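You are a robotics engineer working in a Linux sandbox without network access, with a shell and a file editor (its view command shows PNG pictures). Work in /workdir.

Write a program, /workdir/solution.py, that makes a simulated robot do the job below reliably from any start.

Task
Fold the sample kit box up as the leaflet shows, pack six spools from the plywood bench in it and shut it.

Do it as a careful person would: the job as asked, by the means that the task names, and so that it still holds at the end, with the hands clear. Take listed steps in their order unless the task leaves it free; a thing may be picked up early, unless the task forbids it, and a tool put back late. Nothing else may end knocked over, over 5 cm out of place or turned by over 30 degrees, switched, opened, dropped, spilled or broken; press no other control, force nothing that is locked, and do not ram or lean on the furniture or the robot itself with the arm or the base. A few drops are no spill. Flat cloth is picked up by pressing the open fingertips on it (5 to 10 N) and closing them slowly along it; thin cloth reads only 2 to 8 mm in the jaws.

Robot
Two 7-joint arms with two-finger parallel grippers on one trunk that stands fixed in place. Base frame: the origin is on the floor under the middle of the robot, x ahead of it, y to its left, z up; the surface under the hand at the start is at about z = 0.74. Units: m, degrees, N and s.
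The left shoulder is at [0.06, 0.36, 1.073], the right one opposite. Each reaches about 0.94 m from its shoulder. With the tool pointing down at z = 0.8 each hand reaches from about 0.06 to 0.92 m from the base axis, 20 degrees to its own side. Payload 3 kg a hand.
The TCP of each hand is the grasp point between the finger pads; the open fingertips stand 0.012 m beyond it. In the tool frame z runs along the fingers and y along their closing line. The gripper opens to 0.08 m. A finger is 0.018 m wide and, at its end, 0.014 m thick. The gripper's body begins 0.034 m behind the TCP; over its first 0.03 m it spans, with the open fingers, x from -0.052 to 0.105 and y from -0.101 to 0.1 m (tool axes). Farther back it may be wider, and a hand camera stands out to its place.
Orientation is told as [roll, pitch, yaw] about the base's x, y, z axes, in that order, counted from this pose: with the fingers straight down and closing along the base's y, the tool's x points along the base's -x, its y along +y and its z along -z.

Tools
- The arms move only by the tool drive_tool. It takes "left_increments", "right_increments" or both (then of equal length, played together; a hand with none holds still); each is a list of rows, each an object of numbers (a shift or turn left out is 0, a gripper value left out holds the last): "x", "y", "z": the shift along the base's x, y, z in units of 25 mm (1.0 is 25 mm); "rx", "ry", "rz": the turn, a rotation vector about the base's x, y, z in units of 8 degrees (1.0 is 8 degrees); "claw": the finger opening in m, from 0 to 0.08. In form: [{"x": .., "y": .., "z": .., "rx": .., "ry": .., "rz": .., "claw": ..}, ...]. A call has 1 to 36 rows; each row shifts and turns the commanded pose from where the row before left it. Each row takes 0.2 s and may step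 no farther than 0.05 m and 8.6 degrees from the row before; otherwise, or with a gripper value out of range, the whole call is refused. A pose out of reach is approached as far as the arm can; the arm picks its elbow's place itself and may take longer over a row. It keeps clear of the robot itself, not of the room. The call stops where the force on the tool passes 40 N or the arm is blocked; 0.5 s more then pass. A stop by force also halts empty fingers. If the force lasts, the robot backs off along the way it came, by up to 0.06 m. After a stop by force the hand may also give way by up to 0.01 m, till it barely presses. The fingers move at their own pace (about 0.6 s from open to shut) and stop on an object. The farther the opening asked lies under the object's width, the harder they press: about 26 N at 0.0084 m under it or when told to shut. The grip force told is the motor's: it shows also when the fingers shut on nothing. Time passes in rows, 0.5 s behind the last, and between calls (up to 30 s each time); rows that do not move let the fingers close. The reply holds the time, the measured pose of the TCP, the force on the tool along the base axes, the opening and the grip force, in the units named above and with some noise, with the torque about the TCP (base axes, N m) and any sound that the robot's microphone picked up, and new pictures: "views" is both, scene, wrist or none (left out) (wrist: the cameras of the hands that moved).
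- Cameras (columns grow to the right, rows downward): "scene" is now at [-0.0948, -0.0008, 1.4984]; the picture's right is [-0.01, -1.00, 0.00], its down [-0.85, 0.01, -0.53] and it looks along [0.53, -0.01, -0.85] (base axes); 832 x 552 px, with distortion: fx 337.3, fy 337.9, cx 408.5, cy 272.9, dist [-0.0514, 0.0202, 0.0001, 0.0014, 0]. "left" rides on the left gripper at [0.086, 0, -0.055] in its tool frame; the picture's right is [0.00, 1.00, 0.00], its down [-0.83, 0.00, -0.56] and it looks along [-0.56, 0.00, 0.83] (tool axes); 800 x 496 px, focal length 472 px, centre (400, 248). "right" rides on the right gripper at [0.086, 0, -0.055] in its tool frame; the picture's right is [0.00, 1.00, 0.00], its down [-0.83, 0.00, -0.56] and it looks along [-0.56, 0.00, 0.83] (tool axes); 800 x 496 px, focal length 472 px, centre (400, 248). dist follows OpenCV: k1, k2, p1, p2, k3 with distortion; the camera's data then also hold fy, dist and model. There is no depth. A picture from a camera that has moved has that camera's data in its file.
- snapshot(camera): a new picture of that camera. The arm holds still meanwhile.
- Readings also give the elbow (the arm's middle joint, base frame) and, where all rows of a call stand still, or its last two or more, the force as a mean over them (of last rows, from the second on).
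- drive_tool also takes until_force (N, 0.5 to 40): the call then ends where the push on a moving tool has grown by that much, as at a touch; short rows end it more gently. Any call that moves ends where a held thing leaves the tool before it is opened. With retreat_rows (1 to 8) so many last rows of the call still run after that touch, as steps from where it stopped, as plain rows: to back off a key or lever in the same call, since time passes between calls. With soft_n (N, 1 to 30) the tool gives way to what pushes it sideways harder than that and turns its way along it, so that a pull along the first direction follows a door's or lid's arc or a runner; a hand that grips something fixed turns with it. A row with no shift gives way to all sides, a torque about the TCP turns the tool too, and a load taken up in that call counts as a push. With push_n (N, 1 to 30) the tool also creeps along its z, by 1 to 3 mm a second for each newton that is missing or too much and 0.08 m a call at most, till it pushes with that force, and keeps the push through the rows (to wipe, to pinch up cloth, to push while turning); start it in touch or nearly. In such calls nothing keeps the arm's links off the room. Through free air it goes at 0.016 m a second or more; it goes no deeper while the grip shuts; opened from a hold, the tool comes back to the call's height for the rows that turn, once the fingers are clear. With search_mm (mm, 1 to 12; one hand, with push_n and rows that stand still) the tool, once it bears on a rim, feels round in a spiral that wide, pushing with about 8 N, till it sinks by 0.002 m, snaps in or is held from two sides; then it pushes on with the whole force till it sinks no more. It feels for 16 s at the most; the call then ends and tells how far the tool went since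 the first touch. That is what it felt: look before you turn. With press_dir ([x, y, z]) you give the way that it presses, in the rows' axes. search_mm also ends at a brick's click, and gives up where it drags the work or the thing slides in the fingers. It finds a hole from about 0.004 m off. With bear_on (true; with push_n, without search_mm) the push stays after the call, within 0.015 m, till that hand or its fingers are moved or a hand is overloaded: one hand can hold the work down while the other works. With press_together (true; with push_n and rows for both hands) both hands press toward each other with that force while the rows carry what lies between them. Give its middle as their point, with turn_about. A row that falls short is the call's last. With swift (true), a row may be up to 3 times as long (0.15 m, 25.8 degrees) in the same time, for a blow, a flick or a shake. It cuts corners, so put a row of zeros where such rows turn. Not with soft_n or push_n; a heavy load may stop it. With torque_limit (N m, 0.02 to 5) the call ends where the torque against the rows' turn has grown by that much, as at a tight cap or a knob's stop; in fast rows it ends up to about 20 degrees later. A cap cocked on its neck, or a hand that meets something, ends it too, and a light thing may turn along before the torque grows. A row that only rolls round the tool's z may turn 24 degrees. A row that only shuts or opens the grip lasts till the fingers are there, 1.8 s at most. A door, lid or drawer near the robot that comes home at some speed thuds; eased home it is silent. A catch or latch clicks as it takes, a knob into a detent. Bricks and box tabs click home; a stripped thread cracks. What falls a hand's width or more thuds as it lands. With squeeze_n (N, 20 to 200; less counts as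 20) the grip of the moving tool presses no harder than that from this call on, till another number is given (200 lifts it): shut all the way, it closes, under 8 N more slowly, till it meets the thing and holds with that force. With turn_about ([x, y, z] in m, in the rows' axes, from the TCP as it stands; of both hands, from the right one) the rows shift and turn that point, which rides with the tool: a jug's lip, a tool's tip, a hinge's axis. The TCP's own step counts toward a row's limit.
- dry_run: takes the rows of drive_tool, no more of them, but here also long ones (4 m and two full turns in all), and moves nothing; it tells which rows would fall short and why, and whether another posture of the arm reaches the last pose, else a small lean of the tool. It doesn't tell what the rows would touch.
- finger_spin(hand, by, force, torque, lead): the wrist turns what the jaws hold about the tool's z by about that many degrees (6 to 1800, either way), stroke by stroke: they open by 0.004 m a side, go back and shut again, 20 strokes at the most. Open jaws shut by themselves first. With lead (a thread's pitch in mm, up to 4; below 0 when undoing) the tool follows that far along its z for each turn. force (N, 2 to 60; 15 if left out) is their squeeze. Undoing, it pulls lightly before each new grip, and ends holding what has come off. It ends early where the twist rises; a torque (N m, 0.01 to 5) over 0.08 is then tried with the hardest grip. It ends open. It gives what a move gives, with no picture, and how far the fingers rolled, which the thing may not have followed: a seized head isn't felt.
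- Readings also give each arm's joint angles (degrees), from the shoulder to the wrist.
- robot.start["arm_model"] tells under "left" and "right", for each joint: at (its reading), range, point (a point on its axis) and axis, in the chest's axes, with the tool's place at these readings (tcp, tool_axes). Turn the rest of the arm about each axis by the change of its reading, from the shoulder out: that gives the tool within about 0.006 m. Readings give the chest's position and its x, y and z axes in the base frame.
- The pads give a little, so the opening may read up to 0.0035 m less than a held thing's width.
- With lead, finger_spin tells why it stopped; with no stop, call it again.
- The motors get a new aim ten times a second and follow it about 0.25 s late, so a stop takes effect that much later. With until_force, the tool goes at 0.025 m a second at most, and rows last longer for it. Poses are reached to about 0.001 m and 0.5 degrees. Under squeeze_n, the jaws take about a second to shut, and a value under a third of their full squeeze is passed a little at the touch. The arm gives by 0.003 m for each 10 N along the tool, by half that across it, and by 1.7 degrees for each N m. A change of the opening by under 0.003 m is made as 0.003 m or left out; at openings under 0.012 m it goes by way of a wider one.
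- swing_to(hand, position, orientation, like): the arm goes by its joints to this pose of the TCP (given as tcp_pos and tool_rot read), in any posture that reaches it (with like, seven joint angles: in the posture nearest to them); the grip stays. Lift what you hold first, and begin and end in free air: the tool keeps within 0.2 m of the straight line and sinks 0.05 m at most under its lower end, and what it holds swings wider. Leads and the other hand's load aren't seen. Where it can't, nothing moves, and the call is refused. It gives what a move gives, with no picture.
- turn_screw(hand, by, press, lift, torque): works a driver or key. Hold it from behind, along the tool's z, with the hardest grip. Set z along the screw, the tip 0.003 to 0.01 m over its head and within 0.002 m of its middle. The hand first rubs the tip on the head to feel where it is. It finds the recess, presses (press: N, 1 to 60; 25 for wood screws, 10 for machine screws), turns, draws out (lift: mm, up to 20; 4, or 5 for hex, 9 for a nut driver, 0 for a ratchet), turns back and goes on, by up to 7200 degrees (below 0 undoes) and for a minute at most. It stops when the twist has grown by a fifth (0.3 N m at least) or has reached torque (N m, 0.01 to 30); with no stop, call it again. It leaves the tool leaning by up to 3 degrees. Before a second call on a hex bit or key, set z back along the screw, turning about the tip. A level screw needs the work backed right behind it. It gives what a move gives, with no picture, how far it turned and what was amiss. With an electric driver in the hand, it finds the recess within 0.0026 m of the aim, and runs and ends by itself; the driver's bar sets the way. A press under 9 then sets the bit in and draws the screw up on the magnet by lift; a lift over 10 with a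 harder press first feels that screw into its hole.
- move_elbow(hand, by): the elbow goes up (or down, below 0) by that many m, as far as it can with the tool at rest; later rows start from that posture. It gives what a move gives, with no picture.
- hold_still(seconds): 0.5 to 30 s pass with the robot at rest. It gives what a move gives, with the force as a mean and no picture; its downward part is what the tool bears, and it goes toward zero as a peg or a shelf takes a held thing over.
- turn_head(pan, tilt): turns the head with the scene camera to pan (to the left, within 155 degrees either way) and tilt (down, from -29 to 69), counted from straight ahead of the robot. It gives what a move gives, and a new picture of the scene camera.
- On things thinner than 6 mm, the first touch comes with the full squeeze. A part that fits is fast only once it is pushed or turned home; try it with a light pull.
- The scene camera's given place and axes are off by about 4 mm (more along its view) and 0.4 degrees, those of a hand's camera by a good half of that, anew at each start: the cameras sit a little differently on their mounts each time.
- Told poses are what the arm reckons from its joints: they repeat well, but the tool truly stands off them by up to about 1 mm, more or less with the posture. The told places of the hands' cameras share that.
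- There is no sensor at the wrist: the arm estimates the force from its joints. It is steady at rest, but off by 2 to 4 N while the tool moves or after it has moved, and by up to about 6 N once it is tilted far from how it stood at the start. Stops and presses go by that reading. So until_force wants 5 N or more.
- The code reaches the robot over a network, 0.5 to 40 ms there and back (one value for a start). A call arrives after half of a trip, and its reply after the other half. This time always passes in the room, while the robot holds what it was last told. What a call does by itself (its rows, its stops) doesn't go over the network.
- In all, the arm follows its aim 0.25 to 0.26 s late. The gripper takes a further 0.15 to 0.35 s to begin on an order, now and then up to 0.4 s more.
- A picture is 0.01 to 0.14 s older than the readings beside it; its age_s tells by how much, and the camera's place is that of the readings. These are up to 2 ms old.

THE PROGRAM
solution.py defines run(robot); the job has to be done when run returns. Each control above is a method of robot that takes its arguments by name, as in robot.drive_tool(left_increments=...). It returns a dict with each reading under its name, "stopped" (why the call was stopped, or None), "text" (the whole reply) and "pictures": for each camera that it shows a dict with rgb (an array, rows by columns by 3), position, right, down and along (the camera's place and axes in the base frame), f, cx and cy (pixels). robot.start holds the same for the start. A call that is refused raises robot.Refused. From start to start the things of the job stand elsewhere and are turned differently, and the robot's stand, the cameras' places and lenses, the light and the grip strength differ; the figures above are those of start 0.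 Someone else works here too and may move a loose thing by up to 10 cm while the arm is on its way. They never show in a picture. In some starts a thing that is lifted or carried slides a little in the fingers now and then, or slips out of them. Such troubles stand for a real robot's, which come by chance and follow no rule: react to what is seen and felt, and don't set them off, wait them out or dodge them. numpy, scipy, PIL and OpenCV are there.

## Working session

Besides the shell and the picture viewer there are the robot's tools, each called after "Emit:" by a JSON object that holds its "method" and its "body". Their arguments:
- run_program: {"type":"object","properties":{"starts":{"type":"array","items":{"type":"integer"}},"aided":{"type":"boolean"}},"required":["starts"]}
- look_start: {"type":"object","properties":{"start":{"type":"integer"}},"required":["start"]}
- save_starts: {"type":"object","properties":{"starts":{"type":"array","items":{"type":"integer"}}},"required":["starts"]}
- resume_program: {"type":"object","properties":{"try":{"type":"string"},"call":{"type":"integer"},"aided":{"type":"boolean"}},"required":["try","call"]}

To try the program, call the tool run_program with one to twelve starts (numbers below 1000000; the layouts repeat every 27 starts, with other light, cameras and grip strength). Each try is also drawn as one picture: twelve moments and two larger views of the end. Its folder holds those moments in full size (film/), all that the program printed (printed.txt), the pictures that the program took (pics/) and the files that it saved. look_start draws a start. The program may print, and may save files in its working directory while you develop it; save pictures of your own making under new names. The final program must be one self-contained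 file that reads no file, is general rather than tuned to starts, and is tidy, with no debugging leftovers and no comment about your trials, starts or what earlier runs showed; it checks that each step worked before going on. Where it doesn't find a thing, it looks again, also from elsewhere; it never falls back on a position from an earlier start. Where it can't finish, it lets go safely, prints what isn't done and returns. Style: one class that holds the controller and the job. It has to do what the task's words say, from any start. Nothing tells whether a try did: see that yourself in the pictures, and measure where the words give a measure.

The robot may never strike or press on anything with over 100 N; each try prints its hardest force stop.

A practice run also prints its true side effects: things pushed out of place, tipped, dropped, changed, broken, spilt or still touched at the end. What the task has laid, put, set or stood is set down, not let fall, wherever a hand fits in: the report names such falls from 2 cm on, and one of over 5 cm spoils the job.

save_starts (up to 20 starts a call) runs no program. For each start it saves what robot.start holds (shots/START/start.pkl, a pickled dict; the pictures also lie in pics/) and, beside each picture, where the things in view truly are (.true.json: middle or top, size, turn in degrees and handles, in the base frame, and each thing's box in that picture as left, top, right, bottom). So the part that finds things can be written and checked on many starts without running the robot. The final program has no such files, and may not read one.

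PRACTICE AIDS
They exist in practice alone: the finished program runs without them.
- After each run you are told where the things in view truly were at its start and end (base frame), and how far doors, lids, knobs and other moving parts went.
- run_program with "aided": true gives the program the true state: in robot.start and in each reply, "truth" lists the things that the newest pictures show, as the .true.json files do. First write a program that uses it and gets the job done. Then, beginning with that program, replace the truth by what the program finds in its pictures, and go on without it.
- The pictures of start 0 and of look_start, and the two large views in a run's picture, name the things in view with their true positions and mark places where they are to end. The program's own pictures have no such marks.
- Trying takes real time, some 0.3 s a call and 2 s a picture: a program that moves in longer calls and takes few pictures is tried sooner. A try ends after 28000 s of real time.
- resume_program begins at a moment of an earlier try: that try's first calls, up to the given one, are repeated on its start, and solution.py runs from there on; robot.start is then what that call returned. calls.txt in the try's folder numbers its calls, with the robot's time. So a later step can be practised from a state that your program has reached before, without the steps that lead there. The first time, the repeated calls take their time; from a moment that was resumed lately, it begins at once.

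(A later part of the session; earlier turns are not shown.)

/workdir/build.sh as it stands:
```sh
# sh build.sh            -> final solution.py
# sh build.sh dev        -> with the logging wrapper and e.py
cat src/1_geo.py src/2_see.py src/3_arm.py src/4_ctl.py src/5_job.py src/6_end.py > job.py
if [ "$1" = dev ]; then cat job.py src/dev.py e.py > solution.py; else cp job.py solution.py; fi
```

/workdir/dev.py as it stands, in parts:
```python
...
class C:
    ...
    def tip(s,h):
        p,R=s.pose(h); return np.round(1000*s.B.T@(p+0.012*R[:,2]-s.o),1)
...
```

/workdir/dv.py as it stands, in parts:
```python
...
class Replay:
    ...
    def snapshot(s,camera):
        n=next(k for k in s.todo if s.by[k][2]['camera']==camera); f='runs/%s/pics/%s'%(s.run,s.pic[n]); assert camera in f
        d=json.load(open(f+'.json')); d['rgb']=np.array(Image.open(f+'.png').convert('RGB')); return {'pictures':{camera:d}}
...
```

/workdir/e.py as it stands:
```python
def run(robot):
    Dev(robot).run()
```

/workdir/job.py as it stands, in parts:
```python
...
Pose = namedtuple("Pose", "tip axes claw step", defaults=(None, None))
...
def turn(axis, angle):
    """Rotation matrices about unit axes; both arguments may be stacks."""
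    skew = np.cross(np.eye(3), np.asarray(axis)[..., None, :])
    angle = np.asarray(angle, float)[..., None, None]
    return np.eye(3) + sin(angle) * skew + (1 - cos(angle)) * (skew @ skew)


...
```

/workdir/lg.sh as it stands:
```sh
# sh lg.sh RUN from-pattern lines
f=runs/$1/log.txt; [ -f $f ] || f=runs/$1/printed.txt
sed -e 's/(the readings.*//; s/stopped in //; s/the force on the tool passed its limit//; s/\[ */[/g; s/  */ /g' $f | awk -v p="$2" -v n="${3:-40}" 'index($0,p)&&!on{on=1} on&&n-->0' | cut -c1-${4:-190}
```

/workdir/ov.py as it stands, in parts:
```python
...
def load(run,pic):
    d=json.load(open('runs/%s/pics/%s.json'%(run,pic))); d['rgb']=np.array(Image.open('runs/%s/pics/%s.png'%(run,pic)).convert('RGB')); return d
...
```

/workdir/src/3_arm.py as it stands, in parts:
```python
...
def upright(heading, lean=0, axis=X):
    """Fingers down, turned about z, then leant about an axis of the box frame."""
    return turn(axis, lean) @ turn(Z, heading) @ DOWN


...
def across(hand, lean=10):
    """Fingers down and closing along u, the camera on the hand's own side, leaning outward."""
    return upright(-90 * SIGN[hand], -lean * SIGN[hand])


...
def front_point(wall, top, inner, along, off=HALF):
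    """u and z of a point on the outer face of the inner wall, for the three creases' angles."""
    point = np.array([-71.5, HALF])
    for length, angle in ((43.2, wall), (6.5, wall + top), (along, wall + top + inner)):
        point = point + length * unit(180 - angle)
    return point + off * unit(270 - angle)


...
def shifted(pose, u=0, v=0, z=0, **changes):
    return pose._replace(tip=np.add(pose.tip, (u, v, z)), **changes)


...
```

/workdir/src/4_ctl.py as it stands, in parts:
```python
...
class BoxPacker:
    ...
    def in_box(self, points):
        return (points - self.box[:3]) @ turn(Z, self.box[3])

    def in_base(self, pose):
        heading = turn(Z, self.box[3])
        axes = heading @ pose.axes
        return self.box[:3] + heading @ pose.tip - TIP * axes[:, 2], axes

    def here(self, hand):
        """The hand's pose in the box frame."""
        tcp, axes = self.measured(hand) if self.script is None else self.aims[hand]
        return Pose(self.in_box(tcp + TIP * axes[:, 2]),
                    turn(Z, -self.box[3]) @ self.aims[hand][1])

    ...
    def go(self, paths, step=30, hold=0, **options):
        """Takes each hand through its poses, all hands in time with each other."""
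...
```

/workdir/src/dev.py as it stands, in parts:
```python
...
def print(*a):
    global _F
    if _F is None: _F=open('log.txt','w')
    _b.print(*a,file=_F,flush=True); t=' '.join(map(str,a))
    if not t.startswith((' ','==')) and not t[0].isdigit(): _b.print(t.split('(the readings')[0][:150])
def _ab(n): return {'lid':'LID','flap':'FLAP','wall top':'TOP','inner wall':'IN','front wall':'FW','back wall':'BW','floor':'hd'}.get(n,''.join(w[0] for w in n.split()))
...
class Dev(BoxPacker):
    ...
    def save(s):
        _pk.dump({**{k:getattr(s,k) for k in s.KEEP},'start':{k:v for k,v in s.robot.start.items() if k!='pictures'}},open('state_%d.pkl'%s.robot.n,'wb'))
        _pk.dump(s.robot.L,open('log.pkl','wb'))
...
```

View /workdir/start0/pics/000_scene.png

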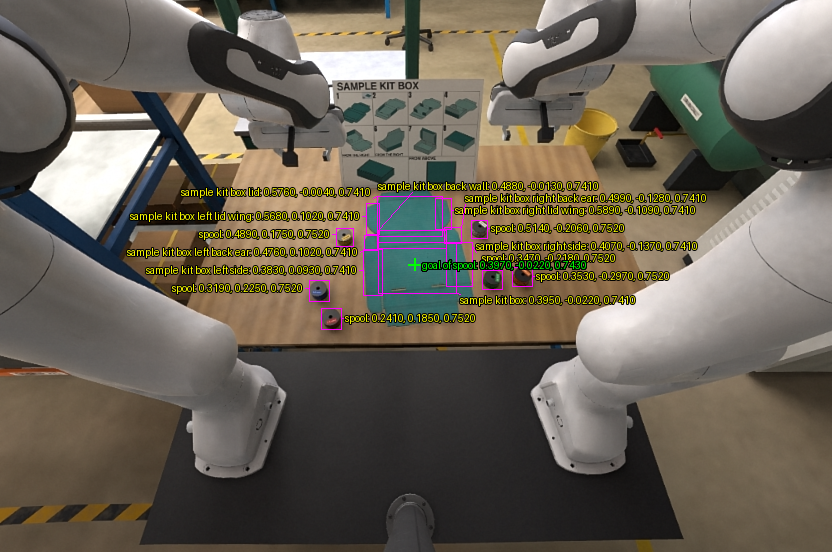

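```bash
cd /workdir; sed -n 175,190p runs/045_start0/calls.txt | cut -c1-160; grep -n "def front" -A60 steps.py | grep -n -i -B2 -A14 "pinch\|claw=0" | tail -50; python3 - <<'E'
import pickle
L=pickle.load(open('runs/045_start0/log.pkl','rb'))
for n,name,k,d in L:
    if n in (176,177,178): print(n,k,[ (x['name'],x.get('now')) for x in d['truth'] if 'box' in x['name']])
for n,name,k,d in L:
    if n==183: print(d['text'])
E
```

```text
175 311.5 s drive_tool
176 311.5 s snapshot
177 311.5 s snapshot
178 311.6 s snapshot
179 319.3 s drive_tool
180 320.6 s drive_tool
181 323.5 s drive_tool
182 324.8 s drive_tool
183 326.8 s drive_tool
184 332.5 s drive_tool
185 336.0 s drive_tool
186 337.1 s drive_tool
187 339.2 s drive_tool
188 341.2 s drive_tool
189 343.1 s swing_to
190 344.7 s swing_to
176 {'camera': 'scene'} [('sample kit box', None), ('sample kit box inside', None), ('sample kit box back wall', 0.2), ('sample kit box left back ear', 85.6), ('sample kit box inner wall', 0.5), ('sample kit box right back ear', 85.7), ('sample kit box wall top', 2.4), ('sample kit box left side', 87.8), ('sample kit box front wall', 21.6), ('sample kit box right front ear', 86.4), ('sample kit box right side', 86.5)]
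177 {'camera': 'left'} [('sample kit box', None), ('sample kit box inside', None), ('sample kit box back wall', 0.2), ('sample kit box left back ear', 85.6), ('sample kit box inner wall', 0.5), ('sample kit box right back ear', 85.7), ('sample kit box wall top', 2.4), ('sample kit box left side', 87.8), ('sample kit box front wall', 21.6), ('sample kit box right front ear', 86.4), ('sample kit box right side', 86.5)]
178 {'camera': 'right'} [('sample kit box', None), ('sample kit box inside', None), ('sample kit box back wall', 0.2), ('sample kit box left back ear', 85.6), ('sample kit box inner wall', 0.5), ('sample kit box right back ear', 85.7), ('sample kit box wall top', 2.4), ('sample kit box left side', 87.8), ('sample kit box front wall', 21.6), ('sample kit box right side', 86.5), ('sample kit box lid', -0.1)]
t: 326.8
left_tcp_pos: [0.4567, -0.014, 0.7575]
left_tool_rot: [0.0, 27.5, 5.9]
left_wrist_force: [1.2, 3.7, 29.7]
left_mean force: [1.21, 3.74, 29.7]
left_torque: [0.15, -0.16, 0.02]
left_opening: 0.0298
left_grasp_force: 0.1
left_joint angles: [1.5, 48.9, 38.0, 109.7, -13.2, 51.8, 50.5]
left_elbow: [0.339, 0.302, 1.2319]
right_tcp_pos: [0.3386, -0.0832, 0.7632]
right_tool_rot: [0.0, -11.8, 96.2]
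right_wrist_force: [3.3, 0.8, 11.4]
right_mean force: [3.4, 0.92, 11.44]
right_torque: [0.03, -0.02, 0.17]
right_opening: 0.009
right_grasp_force: 25.9
right_joint angles: [-60.6, -46.3, 117.9, 148.5, 99.1, 45.4, -122.4]
right_elbow: [-0.0011, -0.1018, 1.2638]
right joints allow a turn about the tool's z of: [240.0, -90.0]
chest position: [-0.0004, 0.0002, 1.0728]
chest axes: [[1.0, 0.0, 0.0004], [0.0, 1.0, -0.0001], [-0.0004, 0.0001, 1.0]]
head pan, tilt: [-0.7, 58.3]
stops so far: 3, the hardest at 40 N
```

```bash
cd /workdir; cat > x0.py <<'E'
def tr(j,cams=('scene','left')):
    T={}
    for c in cams: j.robot.snapshot(camera=c); T.update(j.robot.truth)
    b=T.get('sample kit box'); o=''
    if b: o='box%s %.1f '%(j.in_box(np.array(b['centre'])*1000)[:2],b['yaw']+90-j.box[3])
    print('    TRUTH',o+' '.join('%s=%.1f'%(_ab(n[15:].replace('lid wing','wing').replace('lid flap','flap')),x['now']) for n,x in T.items() if x.get('now') is not None and n.startswith('sample') and abs(x['now'])>1.5))
def front0(robot):
    j=Dev(robot,'045_start0',179); j.box[:4]=399.3,-24.8,739.5,5.9
    p=front_point(90,76,14,38); j.aims['right']=j.in_base(Pose((p[0]-34,-50,p[1]),across('right',12)))
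    j.aims['left']=j.in_base(Pose((50,8,-3),turn(Y,28)@upright(0)))
    return j
def astride(inner, along, spare):
    u, z = front_point(90, 90, inner, along)
    claw = u + 73.5 + spare
    return Pose((u - claw / 2, -50, z), across('right', 12), claw)
E
cat > x1.py <<'E'
def run(robot):
    j=front0(robot); h='right'
    j.go({h: [astride(0, 28, 3), astride(10, 30, 3)]}, step=3)
    j.go({h: [astride(inner, along, 3) for inner, along in ((20, 32), (30, 34), (40, 35), (50, 36), (60, 37), (66, 37))]}, step=3); tr(j)
    j.go({h: [astride(66, 37, 0)._replace(claw=0)]}, hold=3); tr(j)
    home = astride(90, 36, 0)._replace(claw=0)
    j.go({h: [home]}, step=2, hold=3); tr(j)
    home=shifted(home,u=j.here(h).tip[0]-home.tip[0])
    for d in (3,6,9):
        j.go({h:[shifted(home,z=-d)]},step=1.5,hold=2); tr(j)
    low=shifted(home,z=-5)
    j.go({h:[low]},step=1.5)
    for k in range(2):
        j.go({h:[low._replace(axes=across(h,a)) for a in (16,20,16,12,8,4,8,12)]},hold=2); tr(j)
    j.go({h:[shifted(home,u=-3)]},step=1.5,hold=2); tr(j)
    j.go({h:[shifted(home,u=0,claw=24)]*4+[shifted(home,z=60)]}); tr(j)
    j.save()
E
cat x0.py x1.py > e.py; sh build.sh dev
```

```text
(no output)
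```

Emit:
{"method": "resume_program", "body": {"try": "045_start0", "call": 179, "aided": true}}

```text
start 0: the program crashed; ended at 341 s after 30 calls; force stops 4, the hardest at 41 N; side effects: kit box is still touched; kit box front is still touched; kit box inner is still touched; kit box left back ear is still touched; picture: runs/046_start0/film.png
truly, at the start (base frame, m): sample kit box middle [0.395, -0.022, 0.741], turned -84.0 degrees; spool middle [0.489, 0.175, 0.752], turned -54.0 degrees; sample kit box inside top [0.397, -0.022, 0.743], turned -84.0 degrees; spool middle [0.514, -0.206, 0.752], turned 40.0 degrees; spool middle [0.347, -0.218, 0.752], turned -11.0 degrees; spool middle [0.319, 0.225, 0.752], turned -96.0 degrees; spool middle [0.241, 0.185, 0.752], turned -72.0 degrees; spool middle [0.353, -0.297, 0.752], turned 38.0 degrees; sample kit box left lid wing middle [0.568, 0.102, 0.741], turned to 0.0 degrees (shut 90.0, open 0.0); sample kit box left back ear middle [0.476, 0.102, 0.741], turned to 0.0 degrees (shut 90.0, open 0.0); sample kit box right lid wing middle [0.589, -0.109, 0.741], turned to 0.0 degrees (shut 90.0, open 0.0); sample kit box right back ear middle [0.499, -0.128, 0.741], turned to 0.0 degrees (shut 90.0, open 0.0); sample kit box left side middle [0.383, 0.093, 0.741], turned to 0.0 degrees (shut 90.0, open 0.0); sample kit box lid middle [0.576, -0.004, 0.741], turned to 0.0 degrees (shut 90.0, open 0.0); sample kit box back wall middle [0.488, -0.013, 0.741], turned to -0.0 degrees (shut 90.0, open 0.0); sample kit box right side middle [0.407, -0.137, 0.741], turned to 0.0 degrees (shut 90.0, open 0.0)
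truly, at the end (base frame, m): sample kit box middle [0.4, -0.026, 0.749], turned -84.0 degrees; spool middle [0.489, 0.175, 0.752], turned -54.0 degrees; sample kit box inside top [0.402, -0.026, 0.751], turned -84.0 degrees; spool middle [0.319, 0.225, 0.752], turned -96.0 degrees; spool middle [0.241, 0.185, 0.752], turned -72.0 degrees; sample kit box right front ear middle [0.342, -0.1, 0.778], turned to 89.5 degrees (shut 90.0, open 0.0); sample kit box back wall middle [0.493, -0.017, 0.742], turned to 5.2 degrees (shut 90.0, open 0.0); sample kit box wall top middle [0.337, -0.033, 0.8], turned to 80.4 degrees (shut 90.0, open 0.0); sample kit box inner wall middle [0.339, -0.033, 0.779], turned to 98.7 degrees (shut 90.0, open 0.0); sample kit box front wall middle [0.331, -0.033, 0.778], turned to 89.4 degrees (shut 90.0, open 0.0); sample kit box left back ear middle [0.465, 0.051, 0.764], turned to 85.7 degrees (shut 90.0, open 0.0); sample kit box right back ear middle [0.479, -0.089, 0.764], turned to 85.6 degrees (shut 90.0, open 0.0); sample kit box right side middle [0.412, -0.12, 0.771], turned to 88.8 degrees (shut 90.0, open 0.0); sample kit box left side middle [0.393, 0.068, 0.771], turned to 88.7 degrees (shut 90.0, open 0.0); sample kit box lid middle [0.58, -0.008, 0.742], turned to 0.7 degrees (shut 90.0, open 0.0); sample kit box left lid wing middle [0.572, 0.097, 0.742], turned to 0.4 degrees (shut 90.0, open 0.0)
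truly, parts that move: sample kit box left lid wing turns from 90 (shut) to 0 (open) degrees: 0 at the start, 0 to 0.4 on the way, 0.4 at the end; sample kit box left back ear turns from 90 (shut) to 0 (open) degrees: 0 at the start, -31.4 to 149.2 on the way, 85.7 at the end; sample kit box right lid wing turns from 90 (shut) to 0 (open) degrees: 0 at the start, 0 to 0.5 on the way, 0.5 at the end; sample kit box right back ear turns from 90 (shut) to 0 (open) degrees: 0 at the start, -34.9 to 148.5 on the way, 85.6 at the end; sample kit box left side turns from 90 (shut) to 0 (open) degrees: 0 at the start, 0 to 147.3 on the way, 88.7 at the end; sample kit box lid turns from 90 (shut) to 0 (open) degrees: 0 at the start, -0.1 to 0.7 on the way, 0.7 at the end; sample kit box back wall turns from 90 (shut) to 0 (open) degrees: -0 at the start, -0.7 to 5.2 on the way, 5.2 at the end; sample kit box right side turns from 90 (shut) to 0 (open) degrees: 0 at the start, 0 to 148.1 on the way, 88.8 at the end
Traceback (most recent call last):
  File "solution.py", line 1677, in run
    j.go({h:[shifted(home,u=0,claw=24)]*4+[shifted(home,z=60)]}); tr(j)
    ~~~~^^^^^^^^^^^^^^^^^^^^^^^^^^^^^^^^^^^^^^^^^^^^^^^^^^^^^^^^
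  File "solution.py", line 638, in go
    self.travel(goals + goals[-1:] * hold, **options)
    ~~~~~~~~~~~^^^^^^^^^^^^^^^^^^^^^^^^^^^^^^^^^^^^^^
  File "solution.py", line 657, in travel
    self.drive(self.rows_to(goals), **options)
    ~~~~~~~~~~^^^^^^^^^^^^^^^^^^^^^^^^^^^^^^^^
  File "solution.py", line 698, in drive
    raise Stopped(why)
<run_path>.Stopped: stopped in row 6 (left hand): the force on the tool passed its limit at 41 N (the readings are from after the stop); the commanded pose is now the measured one
```

```bash
cd /workdir; sh lg.sh 046_start0 "" 60 230
```

```text
180 t321 (l F[1 4 30]) R[-55.7 -49.1 42.4] F[-2 -1 6] o39.7 
181 t324 (l F[1 4 30]) R[-61.8 -49.1 11.8] F[1 -1 2] o27.8 
 TRUTH box[0.7 -0.3] 0.1 FW=88.2 lbe=85.4 ls=88.6 rbe=85.7
184 t325 (l F[2 4 29]) R[-63.2 -49.2 12.1] F[-11 -1 4] o15.7 
 TRUTH box[1.7 -0.4] 0.1 FW=90.6 lbe=85.5 rbe=85.7 ls=88.7
187 t327 (l F[2 3 29]) R[-66.1 -49.5 11.9] F[4 1 10] o9.0 
 TRUTH box[1.7 -0.4] 0.1 FW=89.9 lbe=85.5 rbe=85.7 ls=88.7
190 t328 (l F[3 3 29]) R[-66.1 -49.5 11.9] F[-4 0 21] o9.0 
 TRUTH box[1.7 -0.4] 0.1 FW=90.0 lbe=85.5 rbe=85.7 ls=88.6
193 t330 (l F[3 3 29]) R[-65.8 -49.4 10.7] F[-5 0 28] o9.3 
 TRUTH box[1.7 -0.4] 0.1 FW=90.0 lbe=85.5 rbe=85.7 ls=88.6
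196 t331 (l F[3 3 28]) R[-66. -49.5 8.6] F[-6 0 31] o9.3 heard: click, click 
 TRUTH box[1.7 -0.4] 0.1 FW=90.1 lbe=85.5 rbe=85.6 ls=88.6
199 t332 (l F[3 3 29]) R[-66. -49.5 8.5] F[-4 0 18] o9.3 
200 t335 (l F[3 3 29]) R[-66.1 -49.7 6.1] F[-3 -1 12] o9.3 
 TRUTH box[1.7 -0.4] 0.1 FW=89.8 lbe=85.5 rbe=85.6 ls=88.7
203 t338 (l F[2 3 29]) R[-66. -49.3 5.2] F[-2 0 10] o9.3 
 TRUTH box[1.7 -0.4] 0.1 FW=89.6 lbe=85.6 rbe=85.6 ls=88.7
206 t339 (l F[0 5 33]) R[-67.3 -49.2 6.5] F[7 2 1] o9.3 
 TRUTH box[0.6 -1.3] 0.1 FW=89.5 lbe=85.8 rbe=85.6 ls=88.7
209 t341 (l F[0 2 7]) R[-63.1 -50. 53.3] F[1 0 -3] o9.3 STOP row 6 (left hand): at 41 N 
```

```bash
cd /workdir; python3 - <<'E'
import pickle
L=pickle.load(open('runs/046_start0/log.pkl','rb')) if __import__('os').path.exists('runs/046_start0/log.pkl') else []
for r in ('045_start0','045_start1','045_start3','045_start6'):
    L=pickle.load(open('runs/%s/log.pkl'%r,'rb'))
    print(r,max(d.get('left_grasp_force',0) for *_,d in L),max(d.get('right_grasp_force',0) for *_,d in L))
    ks=set()
    for n,name,k,d in L: ks|=set(d)
print(sorted(ks))
for n,name,k,d in pickle.load(open('runs/045_start3/log.pkl','rb')):
    if 'heard' in d.get('text',''): print(n,[l for l in d['text'].split('\n') if 'heard' in l], d.get('heard'))
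E
for s in 0 1 3 6; do echo S$s; sh lg.sh 045_start$s "== folding the left side" 12 200 | tail -9;  done; echo; sh lg.sh 045_start3 "== folding the right side" 12 200 | tail -9; sh lg.sh 045_start1 "== rolling" 12 200 | tail -9
```

```text
045_start0 26.5 26.4
045_start1 27.6 27.4
045_start3 26.7 26.7
045_start6 34.2 34.7
['chest axes', 'chest position', 'head pan, tilt', "left joints allow a turn about the tool's z of", 'left_elbow', 'left_grasp_force', 'left_joint angles', 'left_mean force', 'left_opening', 'left_tcp_pos', 'left_tool_rot', 'left_torque', 'left_wrist_force', "right joints allow a turn about the tool's z of", 'right_elbow', 'right_grasp_force', 'right_joint angles', 'right_mean force', 'right_opening', 'right_tcp_pos', 'right_tool_rot', 'right_torque', 'right_wrist_force', 'stopped', 'stopped in row 1 (right hand)', 'stopped in row 13 (right hand)', 'stopped in row 5 (right hand)', 'stopped in row 6 (right hand)', 'stopped in row 7 (right hand)', 'stops so far', 't', 'taken', 'text', 'truth']
S0
 fit@23 ok 373/399 [394.9 -22.5 739.5 5.9] err[-0.1 -0.5 -0.1] t0
 24 t23 L[-0.3 154.3 1. ] F[0 2 11] o0.0 R[0.5 -49.7 5. ] F[-5 -2 28] o49.9 
 25 t24 L[-0.7 154.5 1. ] F[0 1 1] o0.0 (r F[-6 -2 28]) 
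 26 t25 L[-0.3 152.1 1.3] F[0 1 2] o0.0 STOP row 6 (left hand): at 40 N 
 REFUSED drive_tool give rows for one hand, or as many for the one as for the other
folding the left side: give rows for one hand, or as many for the one as for the other
 27 t29 L[-0.3 154.5 52.5] F[1 1 0] o9.9 
 28 t33 R[1.2 -60.2 66.1] F[0 0 0] o60.2 
 29 t35 L[100.4 242.1 237.9] F[3 0 0] o9.9 R[49. -255.6 248.6] F[-2 1 0] o60.2 
S1
 fit@23 ok 388/426 [497.1 46.4 739.5 6.5] err[-0.9 0.4 -0.5] t0
 24 t23 L[0. 154.1 0.7] F[-1 2 10] o0.0 R[0.6 -50.1 5. ] F[-8 -5 25] o50.2 
 25 t23 L[0. 154.1 0.7] F[1 1 4] o0.0 (r F[-8 -5 25]) 
 26 t25 L[-0.2 152.3 1. ] F[-2 2 3] o9.9 STOP row 5 (left hand): at 40 N 
 REFUSED drive_tool give rows for one hand, or as many for the one as for the other
folding the left side: give rows for one hand, or as many for the one as for the other
 27 t28 L[-0.6 155.3 53. ] F[0 1 3] o20.1 
 28 t32 R[2.1 -60.6 65.9] F[-1 0 0] o60.0 
 29 t34 L[29.4 252.2 237.6] F[-3 0 3] o20.1 R[-25.5 -245.5 246.8] F[-1 0 0] o60.0 
S3
 fit@23 ok 345/375 [492.7 29.7 738.9 1.6] err[-0.3 -0.3 -0.4] t0
 24 t23 L[-0.5 153.6 1.2] F[-3 1 11] o0.0 R[0.3 -49.8 5.9] F[-8 -5 23] o50.2 
 25 t23 L[-0.5 153.5 1.2] F[0 0 3] o0.0 (r F[-9 -5 24]) 
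 26 t25 L[-0.4 149.9 1.5] F[-2 3 3] o0.0 (r F[-8 -5 23]) 
 27 t26 L[-0.4 149.8 1.6] F[-3 6 4] o0.0 (r F[-8 -5 23]) 
 28 t27 L[-0.4 149.7 1.6] F[-3 8 4] o0.0 (r F[-8 -5 23]) 
 29 t31 L[-0.5 141. 26.6] F[-1 11 3] o0.0 (r F[-8 -6 23]) 
 30 t33 L[-0.6 151.9 2. ] F[-2 -1 1] o0.0 (r F[-8 -5 24]) 
 fit@33 ok*** 209/257 [493.5 29.5 738.9 1.7] err[-0.5 0.5 -0.3] t0 ls=12(11)[17/37]
S6
 fit@23 ok 353/384 [374.4 11.9 739.3 14.9] err[-0.6 -0.1 -0.1] t0
 24 t25 L[-0.5 153.4 1. ] F[-2 3 11] o0.0 R[0.8 -50.1 5.5] F[-6 -2 30] o50.0 
 25 t26 L[0.5 153.3 1.2] F[0 1 0] o0.0 (r F[-6 -2 30]) 
 26 t28 L[-0.5 149.7 1.2] F[-1 1 1] o0.0 (r F[-6 -2 30]) 
 27 t29 L[-0.5 149.5 1.2] F[0 6 1] o0.0 (r F[-6 -2 30]) 
 28 t30 L[-0.5 149.3 1.2] F[1 9 2] o0.0 (r F[-6 -2 30]) 
 29 t34 L[-0.2 141.1 26. ] F[-1 14 2] o0.0 (r F[-6 -3 30]) 
 30 t36 L[-0.3 151.8 2.3] F[1 2 0] o0.0 (r F[-6 -2 30]) 
 fit@33 ok*** 179/191 [374.8 12.1 739.3 14.8] err[-0.2 1.1 -0.2] t0 ls=16(14)[12/13]

 fit@52 ok 413/450 [493.7 29.1 738.9 1.6] err[-0.3 0.1 -0.4] t0
 53 t74 L[0.8 50.3 5.6] F[-7 2 28] o49.9 R[-0. -154.1 1.4] F[-2 -2 8] o0.0 
 54 t74 (l F[-7 2 27]) R[-0.1 -154.1 1.4] F[0 0 0] o0.0 
 55 t76 R[0.5 -152. 1.8] F[-1 0 -2] o0.8 STOP row 6 (right hand): at 40 N 
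 REFUSED drive_tool give rows for one hand, or as many for the one as for the other
folding the right side: give rows for one hand, or as many for the one as for the other
 56 t80 R[0.4 -154.7 53.6] F[-1 -2 -2] o10.9 
 57 t84 L[2.2 61. 66.9] F[-3 -2 -2] o60.1 
 58 t86 L[9.8 247.8 248.6] F[-3 -1 1] o60.1 R[-6.8 -251.7 237.6] F[-2 -1 -2] o10.9 
 fit@153 ok 239/289 [500.2 40.8 739.5 6.7] err[0.2 -0.2 -0.3] t0
154 t261 L[50.8 7. 7.4] F[-6 4 29] o30.4 R[-181. -50. 0.8] F[-1 -3 11] o0.0 
155 t261 (l F[-6 4 29]) R[-181. -50. 0.8] F[0 -2 5] o0.0 
156 t263 (l F[-7 5 32]) R[-178. -49.8 0.7] F[-6 -2 5] o0.0 
157 t269 (l F[-3 3 29]) R[-123.4 -49. 81.9] F[-5 0 4] o0.0 
158 t271 (l F[-2 3 28]) R[-180.8 -49. 20.6] F[-1 -1 2] o0.0 
 fit@161 ok*** 118/205 [503. 43.6 739.5 6.7] err[-0. 0.6 -0.3] t0 FW=22(22)[20/21]
162 t279 (l F[0 2 26]) R[-61.1 -49.5 48.9] F[-5 -1 7] o39.1 
163 t281 (l F[0 1 26]) R[-55. -49.1 43.2] F[-3 1 9] o41.8 
```

```bash
cd /workdir; sh lg.sh 045_start3 "== folding the flap" 30 220; echo ...; sh lg.sh 045_start3 "== packing spool 6" 48 220
```

```text
== folding the flap (call 272, t469)
 fold_flap['right', 'left'] merits[25]
277 t480 L[150.1 165. 115.4] F[-1 -3 2] o80.1 R[-30. -11.7 84.9] F[0 -1 -1] o69.9 
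 fit@280 ok 590/647 [508.8 42.3 738.9 3.4] err[0.8 -0.7 0.4] t0 !TOP=88(75) !IN=91(104)
281 t484 L[150. 92.2 85.2] F[1 -3 2] o80.1 R[-29.5 -12.4 5.5] F[-6 -7 20] o69.7 
282 t488 L[78.2 85.6 150.3] F[-1 -1 2] o2.6 (r F[-5 -7 21]) 
283 t492 R[104.8 64.4 249.2] F[-1 -1 -2] o0.0 
284 t493 R[105.1 63.9 204.5] F[0 -2 0] o0.0 
285 t496 (l F[-5 -5 -1]) R[81.3 64.2 184. ] F[2 1 2] o38.5 
286 t497 R[77.2 64.1 177.1] F[-1 -1 6] o41.3 
287 t502 wait 
288 t504 R[55.7 63.7 232.5] F[-1 -2 -2] o41.1 
289 t508 L[149.5 174.4 149.6] F[0 -3 2] o79.6 
290 t510 L[13. 238.3 248.6] F[0 -3 2] o79.6 R[-15.2 -246. 236.5] F[-1 -2 -4] o41.1 
294 t516 L[13.5 250.4 238.4] F[-2 0 1] o79.6 R[-15.9 -248.7 237.8] F[-1 -1 -3] o80.1 
 fit@297 ok*** 1054/1165 [450.9 22.1 738.9 14.9] err[-0.1 0.1 -0.1] t0 BW=39(?)[50/56] LID=2(2)[10/18] FLAP=63(62)[50/67]
298 t518 L[124. 246.1 238.3] F[-2 -1 1] o79.6 R[-3.8 -234.2 237.8] F[-2 0 -3] o80.1 
299 t519 L[82.1 235.2 238.3] F[-1 -1 1] o79.6 R[-46.1 -245.3 238.8] F[-1 -2 -3] o80.1 
== folding a wing of the lid (call 299, t519)
 fold_wing['left', 0] merits[25]
302 t529 L[173.2 159.5 108.4] F[0 -2 3] o0.0 R[-30.2 -12.1 84.8] F[-2 -2 -3] o69.9 
 fit@305 ok 515/576 [451.8 21.8 738.9 14.8] err[0.8 -0.2 -0.2] t0 !TOP=88(75) !IN=91(104)
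306 t532 L[172.6 109.5 58.1] F[-1 -2 3] o0.0 R[-29.7 -11.9 5.5] F[-7 -7 28] o69.9 
307 t536 L[78.9 109.3 97. ] F[2 -2 2] o0.0 (r F[-6 -6 28]) 
308 t540 L[64.9 95.1 97. ] F[0 3 3] o39.5 (r F[-6 -5 27]) 
309 t542 L[65.9 73.3 96.9] F[1 5 4] o16.4 (r F[-5 -6 27]) 
310 t544 L[66.5 73.1 96.4] F[-1 -2 3] o11.7 STOP row 2 (left hand): the held thing left the tool; the commanded pose is now the measured one
 REFUSED drive_tool give rows for one hand, or as many for the one as for the other
folding a wing of the lid: give rows for one hand, or as many for the one as for the other
311 t548 L[68.6 125.2 102.6] F[-1 -3 2] o22.1 
...
== packing spool 6 (call 440, t759)
 move_spool['left', [520.0, 376.0, 763.0], [27.0, 0.0, 27.0], -135, -135, 14] merits[-6, -16, -3, -15, -685, -685, -566, -197]
444 t773 L[207.6 307.1 98.7] F[-2 1 3] o57.7 R[-90.1 -308.8 237.7] F[0 1 -1] o79.8 
446 t774 L[204.9 306.5 35.9] F[-2 2 1] o57.7 
447 t776 L[205.2 306.2 13.8] F[-1 0 3] o57.7 
448 t777 L[205.3 306.3 13.8] F[-1 1 3] o42.9 
449 t779 L[186.6 306.3 67.9] F[-2 0 2] o0.0 STOP row 5 (left hand): the held thing left the tool; the commanded pose is now the measured one
packing spool 6: row 5 (left hand): the held thing left the tool; the commanded pose is now the measured one
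450 t782 R[-90.7 -308.4 288.9] F[-2 -2 -2] o79.8 
451 t786 L[177.8 297.2 117.9] F[-2 1 1] o9.9 
452 t787 L[122.1 223.1 238.1] F[-1 1 1] o9.9 R[-63.8 -242.7 237.9] F[-1 0 -2] o79.8 
455 t792 L[120.6 221.5 237.6] F[-2 0 1] o79.8 R[-64. -243.6 237.5] F[-1 -1 -1] o79.8 
 fit@458 ok 719/826 [439.7 13.4 738.9 21.6] err[-0.3 0.4 -0.4] t0 BW=46(?)[36/38] LID=3(4)[41/45]
459 t793 L[120.6 220.4 237.5] F[-2 -1 1] o79.8 R[-63.5 -242. 238. ] F[-1 -1 -2] o79.8 
 move_spool['left', [478.0, 385.0, 763.0], [27.0, 0.0, 27.0], -45, -45, 0] merits[-18, -30, -17, -27, -527, -527, -573, -99]
462 t803 L[172.1 332.1 98.7] F[-2 0 2] o57.7 R[-90.1 -309. 238.2] F[-2 0 -2] o79.8 
464 t804 L[171.5 330.2 35.2] F[-2 1 2] o57.7 
465 t806 L[171.5 329.8 13.8] F[-1 0 3] o57.7 
466 t807 L[171.6 329.9 13.9] F[-2 0 3] o42.9 
467 t810 L[-13.7 329.6 67.7] F[-2 0 1] o42.9 left hand out of reach, approached as far as the arm can: row 12 (row 12: joint 4 at its end (1 is at the shoulder); short by 0.009 m and 0.0 degrees) 
packing spool 6: a pose was out of reach
468 t814 R[-89.8 -308.6 290.2] F[-1 0 -3] o79.8 
469 t816 L[-12. 329.1 71.9] F[-2 0 1] o53.0 left hand out of reach, approached as far as the arm can: row 8 (row 8: joint 4 at its end (1 is at the shoulder); short by 0.005 m and 0.0 degrees) 
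While backing off: a pose was out of reach
470 t819 R[-90.2 -308.5 341.7] F[-1 -1 -1] o79.8 
471 t822 L[-11. 327.6 75.4] F[-1 1 2] o62.9 left hand out of reach, approached as far as the arm can: row 8 (row 8: joint 4 at its end (1 is at the shoulder); short by 0.005 m and 0.0 degrees) 
While backing off: a pose was out of reach
472 t825 R[-90.2 -308.2 393.9] F[-2 -1 -3] o79.8 
473 t828 L[-10.3 327.8 81. ] F[-2 1 1] o73.1 left hand out of reach, approached as far as the arm can: row 8 (row 8: joint 4 at its end (1 is at the shoulder); short by 0.005 m and 0.0 degrees) 
While backing off: a pose was out of reach
 face_box[0, {'back wall': 44, 'lid': 5}] merits[-80]
477 t834 L[121. 221.7 237.6] F[-1 -1 1] o80.1 R[-64.4 -244. 238.3] F[-2 -1 -4] o79.8 
 fit@480 ok*** 886/1105 [439.8 13.6 738.9 21.6] err[-0.2 0.6 -0.4] t0 BW=46(?)[42/53] LID=3(4)[44/56]
481 t836 L[120.3 219.4 237.9] F[-2 0 0] o80.1 R[-63.8 -242. 238.4] F[-2 -1 -3] o79.8 
 move_spool['right', [306.0, 318.0, 763.0], [27.0, 0.0, 27.0], 135, 135, 14] merits[-19, -24, -22, -49, 0, 0, 18]
485 t849 L[145.4 286.5 238.3] F[-1 -1 2] o80.1 R[-12.3 332.6 97.9] F[-2 0 -3] o57.7 
487 t850 R[-13.7 328.6 35. ] F[-2 -1 -3] o57.7 
488 t852 R[-14.6 329.2 13.6] F[-1 -1 -3] o57.7 
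489 t853 R[-14.5 329.1 13.7] F[-1 -1 -3] o43.2 
490 t855 R[-15.3 268.2 67.3] F[-2 0 -4] o0.0 STOP row 6 (right hand): the held thing left the tool; the commanded pose is now the measured one
packing spool 6: row 6 (right hand): the held thing left the tool; the commanded pose is now the measured one
491 t859 L[145.7 286.6 289.8] F[-1 0 1] o80.1 
492 t862 R[-24.1 276.8 117.5] F[-2 -1 -2] o9.9 
493 t865 L[120.4 221.9 237.9] F[-2 0 2] o80.1 R[-62.5 -244.5 237.8] F[0 -1 -1] o9.9 
496 t870 L[120.7 221.3 237.8] F[-3 0 1] o80.1 R[-64.2 -243.7 237.8] F[0 -2 -2] o79.8 
 fit@499 ok*** 883/1103 [439.8 13.6 738.9 21.6] err[-0.2 0.6 -0.4] t0 BW=46(?)[42/54] LID=3(4)[42/55]
500 t871 L[120. 219.9 238.2] F[-2 -1 2] o80.1 R[-63.9 -241.7 238. ] F[-1 -2 -2] o79.8 
 move_spool['right', [314.0, 318.0, 763.0], [27.0, 0.0, 27.0], 135, 135, 14] merits[-17, -30, -16, -47, -3, -3, 15]
```

```bash
cd /workdir; ls runs/045_start3 runs/045_start3/film; tail -5 runs/045_start3/printed.txt | cut -c1-300; sh lg.sh 045_start3 "== packing spool 1" 52 200
```

```text
runs/045_start3:
calls.txt
film
film.png
log.pkl
log.txt
pics
printed.txt
solution.py
state_124.pkl
state_149.pkl
state_17.pkl
state_228.pkl
state_248.pkl
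state_272.pkl
state_299.pkl
state_321.pkl
state_341.pkl
state_379.pkl
state_400.pkl
state_420.pkl
state_440.pkl
state_46.pkl
state_515.pkl
state_99.pkl

runs/045_start3/film:
00_0s.png
01_33s.png
02_93s.png
03_149s.png
04_254s.png
05_344s.png
06_423s.png
07_480s.png
08_589s.png
09_657s.png
10_834s.png
11_913s.png
While looking: it found no way there; nothing moved
While looking: it found no way there; nothing moved
While looking: it found no way there; nothing moved
Not done: packing spool 6, and all that follows it.
end call 515 t913 cpu79
== packing spool 1 (call 321, t564)
 move_spool['right', [434.0, -166.0, 763.0], [-23.0, -52.0, 27.0], 45, 45, 0] merits[25]
324 t569 L[145.6 286.5 238.3] F[-3 0 2] o79.8 R[-72.4 -165.2 98.7] F[-2 -2 -1] o58.0 
326 t570 R[-72.6 -163.1 35.7] F[-1 0 -3] o58.0 
327 t572 R[-72.6 -164.3 14.2] F[-1 0 -2] o58.0 
328 t574 R[-72.6 -164.4 14.2] F[-1 0 -2] o42.9 
329 t576 R[-22.8 -52.5 67.9] F[-2 -1 -4] o42.9 
331 t579 R[-21.9 -52.1 17.4] F[0 -1 -2] o42.9 STOP row 11 (right hand): the force on the tool changed by as much as was asked; the commanded pose now lies on the row's line, as far along as the tool g
332 t582 R[-23.5 -52.2 107.1] F[0 -1 -3] o48.9 
333 t582 R[-23.8 -52.6 124.8] F[0 0 -2] o48.9 
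334 t584 L[120.1 221.5 238. ] F[-1 1 0] o79.8 R[-64.6 -243. 237.7] F[-2 -1 -1] o48.9 
337 t589 L[121.1 221.5 238.5] F[-2 0 1] o79.8 R[-64.3 -243.8 237.8] F[-2 0 -2] o79.8 
 fit@340 ok*** 940/1107 [439.7 13.3 738.9 21.7] err[-0.3 0.3 -0.3] t0 BW=45(?)[42/54] LID=3(4)[43/54]
341 t591 L[120.9 219.8 238.5] F[-2 -1 2] o79.8 R[-63.8 -241.4 237.9] F[-2 -1 -2] o79.8 
== packing spool 2 (call 341, t591)
 move_spool['right', [596.0, -161.0, 763.0], [27.0, -52.0, 27.0], -45, -45, 0] merits[25]
344 t600 L[146.4 285.4 238.2] F[-2 0 1] o79.8 R[80.3 -219.9 98.8] F[0 -2 -2] o57.7 
346 t602 R[80.6 -221. 35.8] F[-1 -2 -2] o57.7 
347 t604 R[81.6 -220.1 14.5] F[-1 0 -2] o57.7 
348 t605 R[80.7 -220.4 14.4] F[-2 1 -2] o42.9 
349 t606 R[80.5 -221.1 67.5] F[-3 0 -2] o12.2 STOP row 4 (right hand): the held thing left the tool; the commanded pose is now the measured one
packing spool 2: row 4 (right hand): the held thing left the tool; the commanded pose is now the measured one
350 t611 L[146.4 285.3 290.1] F[-2 0 1] o79.8 
351 t614 R[80. -220.6 118.8] F[0 0 -1] o9.9 
352 t616 L[120.5 222.2 237.4] F[-2 1 2] o79.8 R[-64.1 -243.2 238.1] F[0 -1 -3] o9.9 
355 t622 L[120. 220.9 237.9] F[-2 0 1] o79.8 R[-64.6 -243.4 237.8] F[-1 -2 -3] o79.8 
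 fit@358 ok*** 932/1105 [439.7 13.5 738.9 21.6] err[-0.3 0.5 -0.4] t0 BW=45(?)[43/55] LID=4(4)[44/54]
359 t624 L[120.6 219.3 238.3] F[-2 0 2] o79.8 R[-63.9 -242.2 237.7] F[-1 -2 -3] o79.8 
 move_spool['right', [594.0, -166.0, 763.0], [27.0, -52.0, 27.0], -45, -45, 0] merits[25]
362 t632 L[145.9 285.7 237.6] F[-2 0 1] o79.8 R[76.4 -224. 100.3] F[-2 0 -1] o57.7 
364 t634 R[76.4 -224.5 36.5] F[-1 0 -1] o57.7 
365 t636 R[76.9 -224.5 13.5] F[-1 0 -1] o57.7 
366 t638 R[77. -224.4 13.6] F[-2 0 -1] o42.9 
367 t641 R[26.5 -51.5 67.4] F[-1 0 -1] o42.9 
369 t644 R[26.5 -51.6 16.7] F[-1 -1 -2] o42.9 STOP row 11 (right hand): the force on the tool changed by as much as was asked; the commanded pose now lies on the row's line, as far along as the tool g
370 t647 R[26.3 -51.6 106.5] F[-2 -1 -2] o48.9 
371 t648 R[-22.6 -51.7 124. ] F[-1 -1 -4] o48.9 
372 t651 L[120.5 222.7 237.8] F[-2 0 1] o79.8 R[-64. -243.4 237.7] F[-1 0 -2] o48.9 
375 t657 L[120.5 221.2 237.6] F[-1 -2 1] o79.8 R[-64.3 -243.6 238.1] F[-1 -1 -2] o79.8 
 fit@378 ok*** 919/1108 [439.7 13.5 738.9 21.6] err[-0.3 0.5 -0.4] t0 BW=45(?)[42/56] LID=3(4)[43/54]
379 t659 L[120.2 220.2 237.9] F[-1 -1 2] o79.8 R[-64.1 -242.1 238.4] F[-2 -1 -2] o79.8 
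== packing spool 3 (call 379, t659)
 move_spool['left', [330.0, 236.0, 763.0], [-23.0, 52.0, 27.0], -45, -45, 0] merits[18]
383 t668 L[-20.3 248.2 99.3] F[-1 0 2] o58.0 R[-89.8 -308.5 237.5] F[-1 0 -2] o79.8 
385 t670 L[-19.6 247.6 35.6] F[-2 0 2] o58.0 
386 t671 L[-19.8 246.6 14.1] F[-2 0 3] o58.0 
387 t673 L[-19.8 246.7 14.1] F[-2 0 3] o42.9 
388 t676 L[-22.3 51.6 67.3] F[-2 0 0] o42.9 
390 t679 L[-22.6 52. 17.1] F[-2 0 2] o42.9 STOP row 11 (left hand): the force on the tool changed by as much as was asked; the commanded pose now lies on the row's line, as far along as the tool got
391 t682 L[-22.5 51.9 107.5] F[-1 0 1] o48.9 
392 t682 L[-23.3 52.5 124.6] F[-2 0 0] o48.9 
393 t685 L[118.9 219.7 237.8] F[-1 0 1] o48.9 R[-64.4 -243.3 237.9] F[-1 0 -3] o79.8 
```

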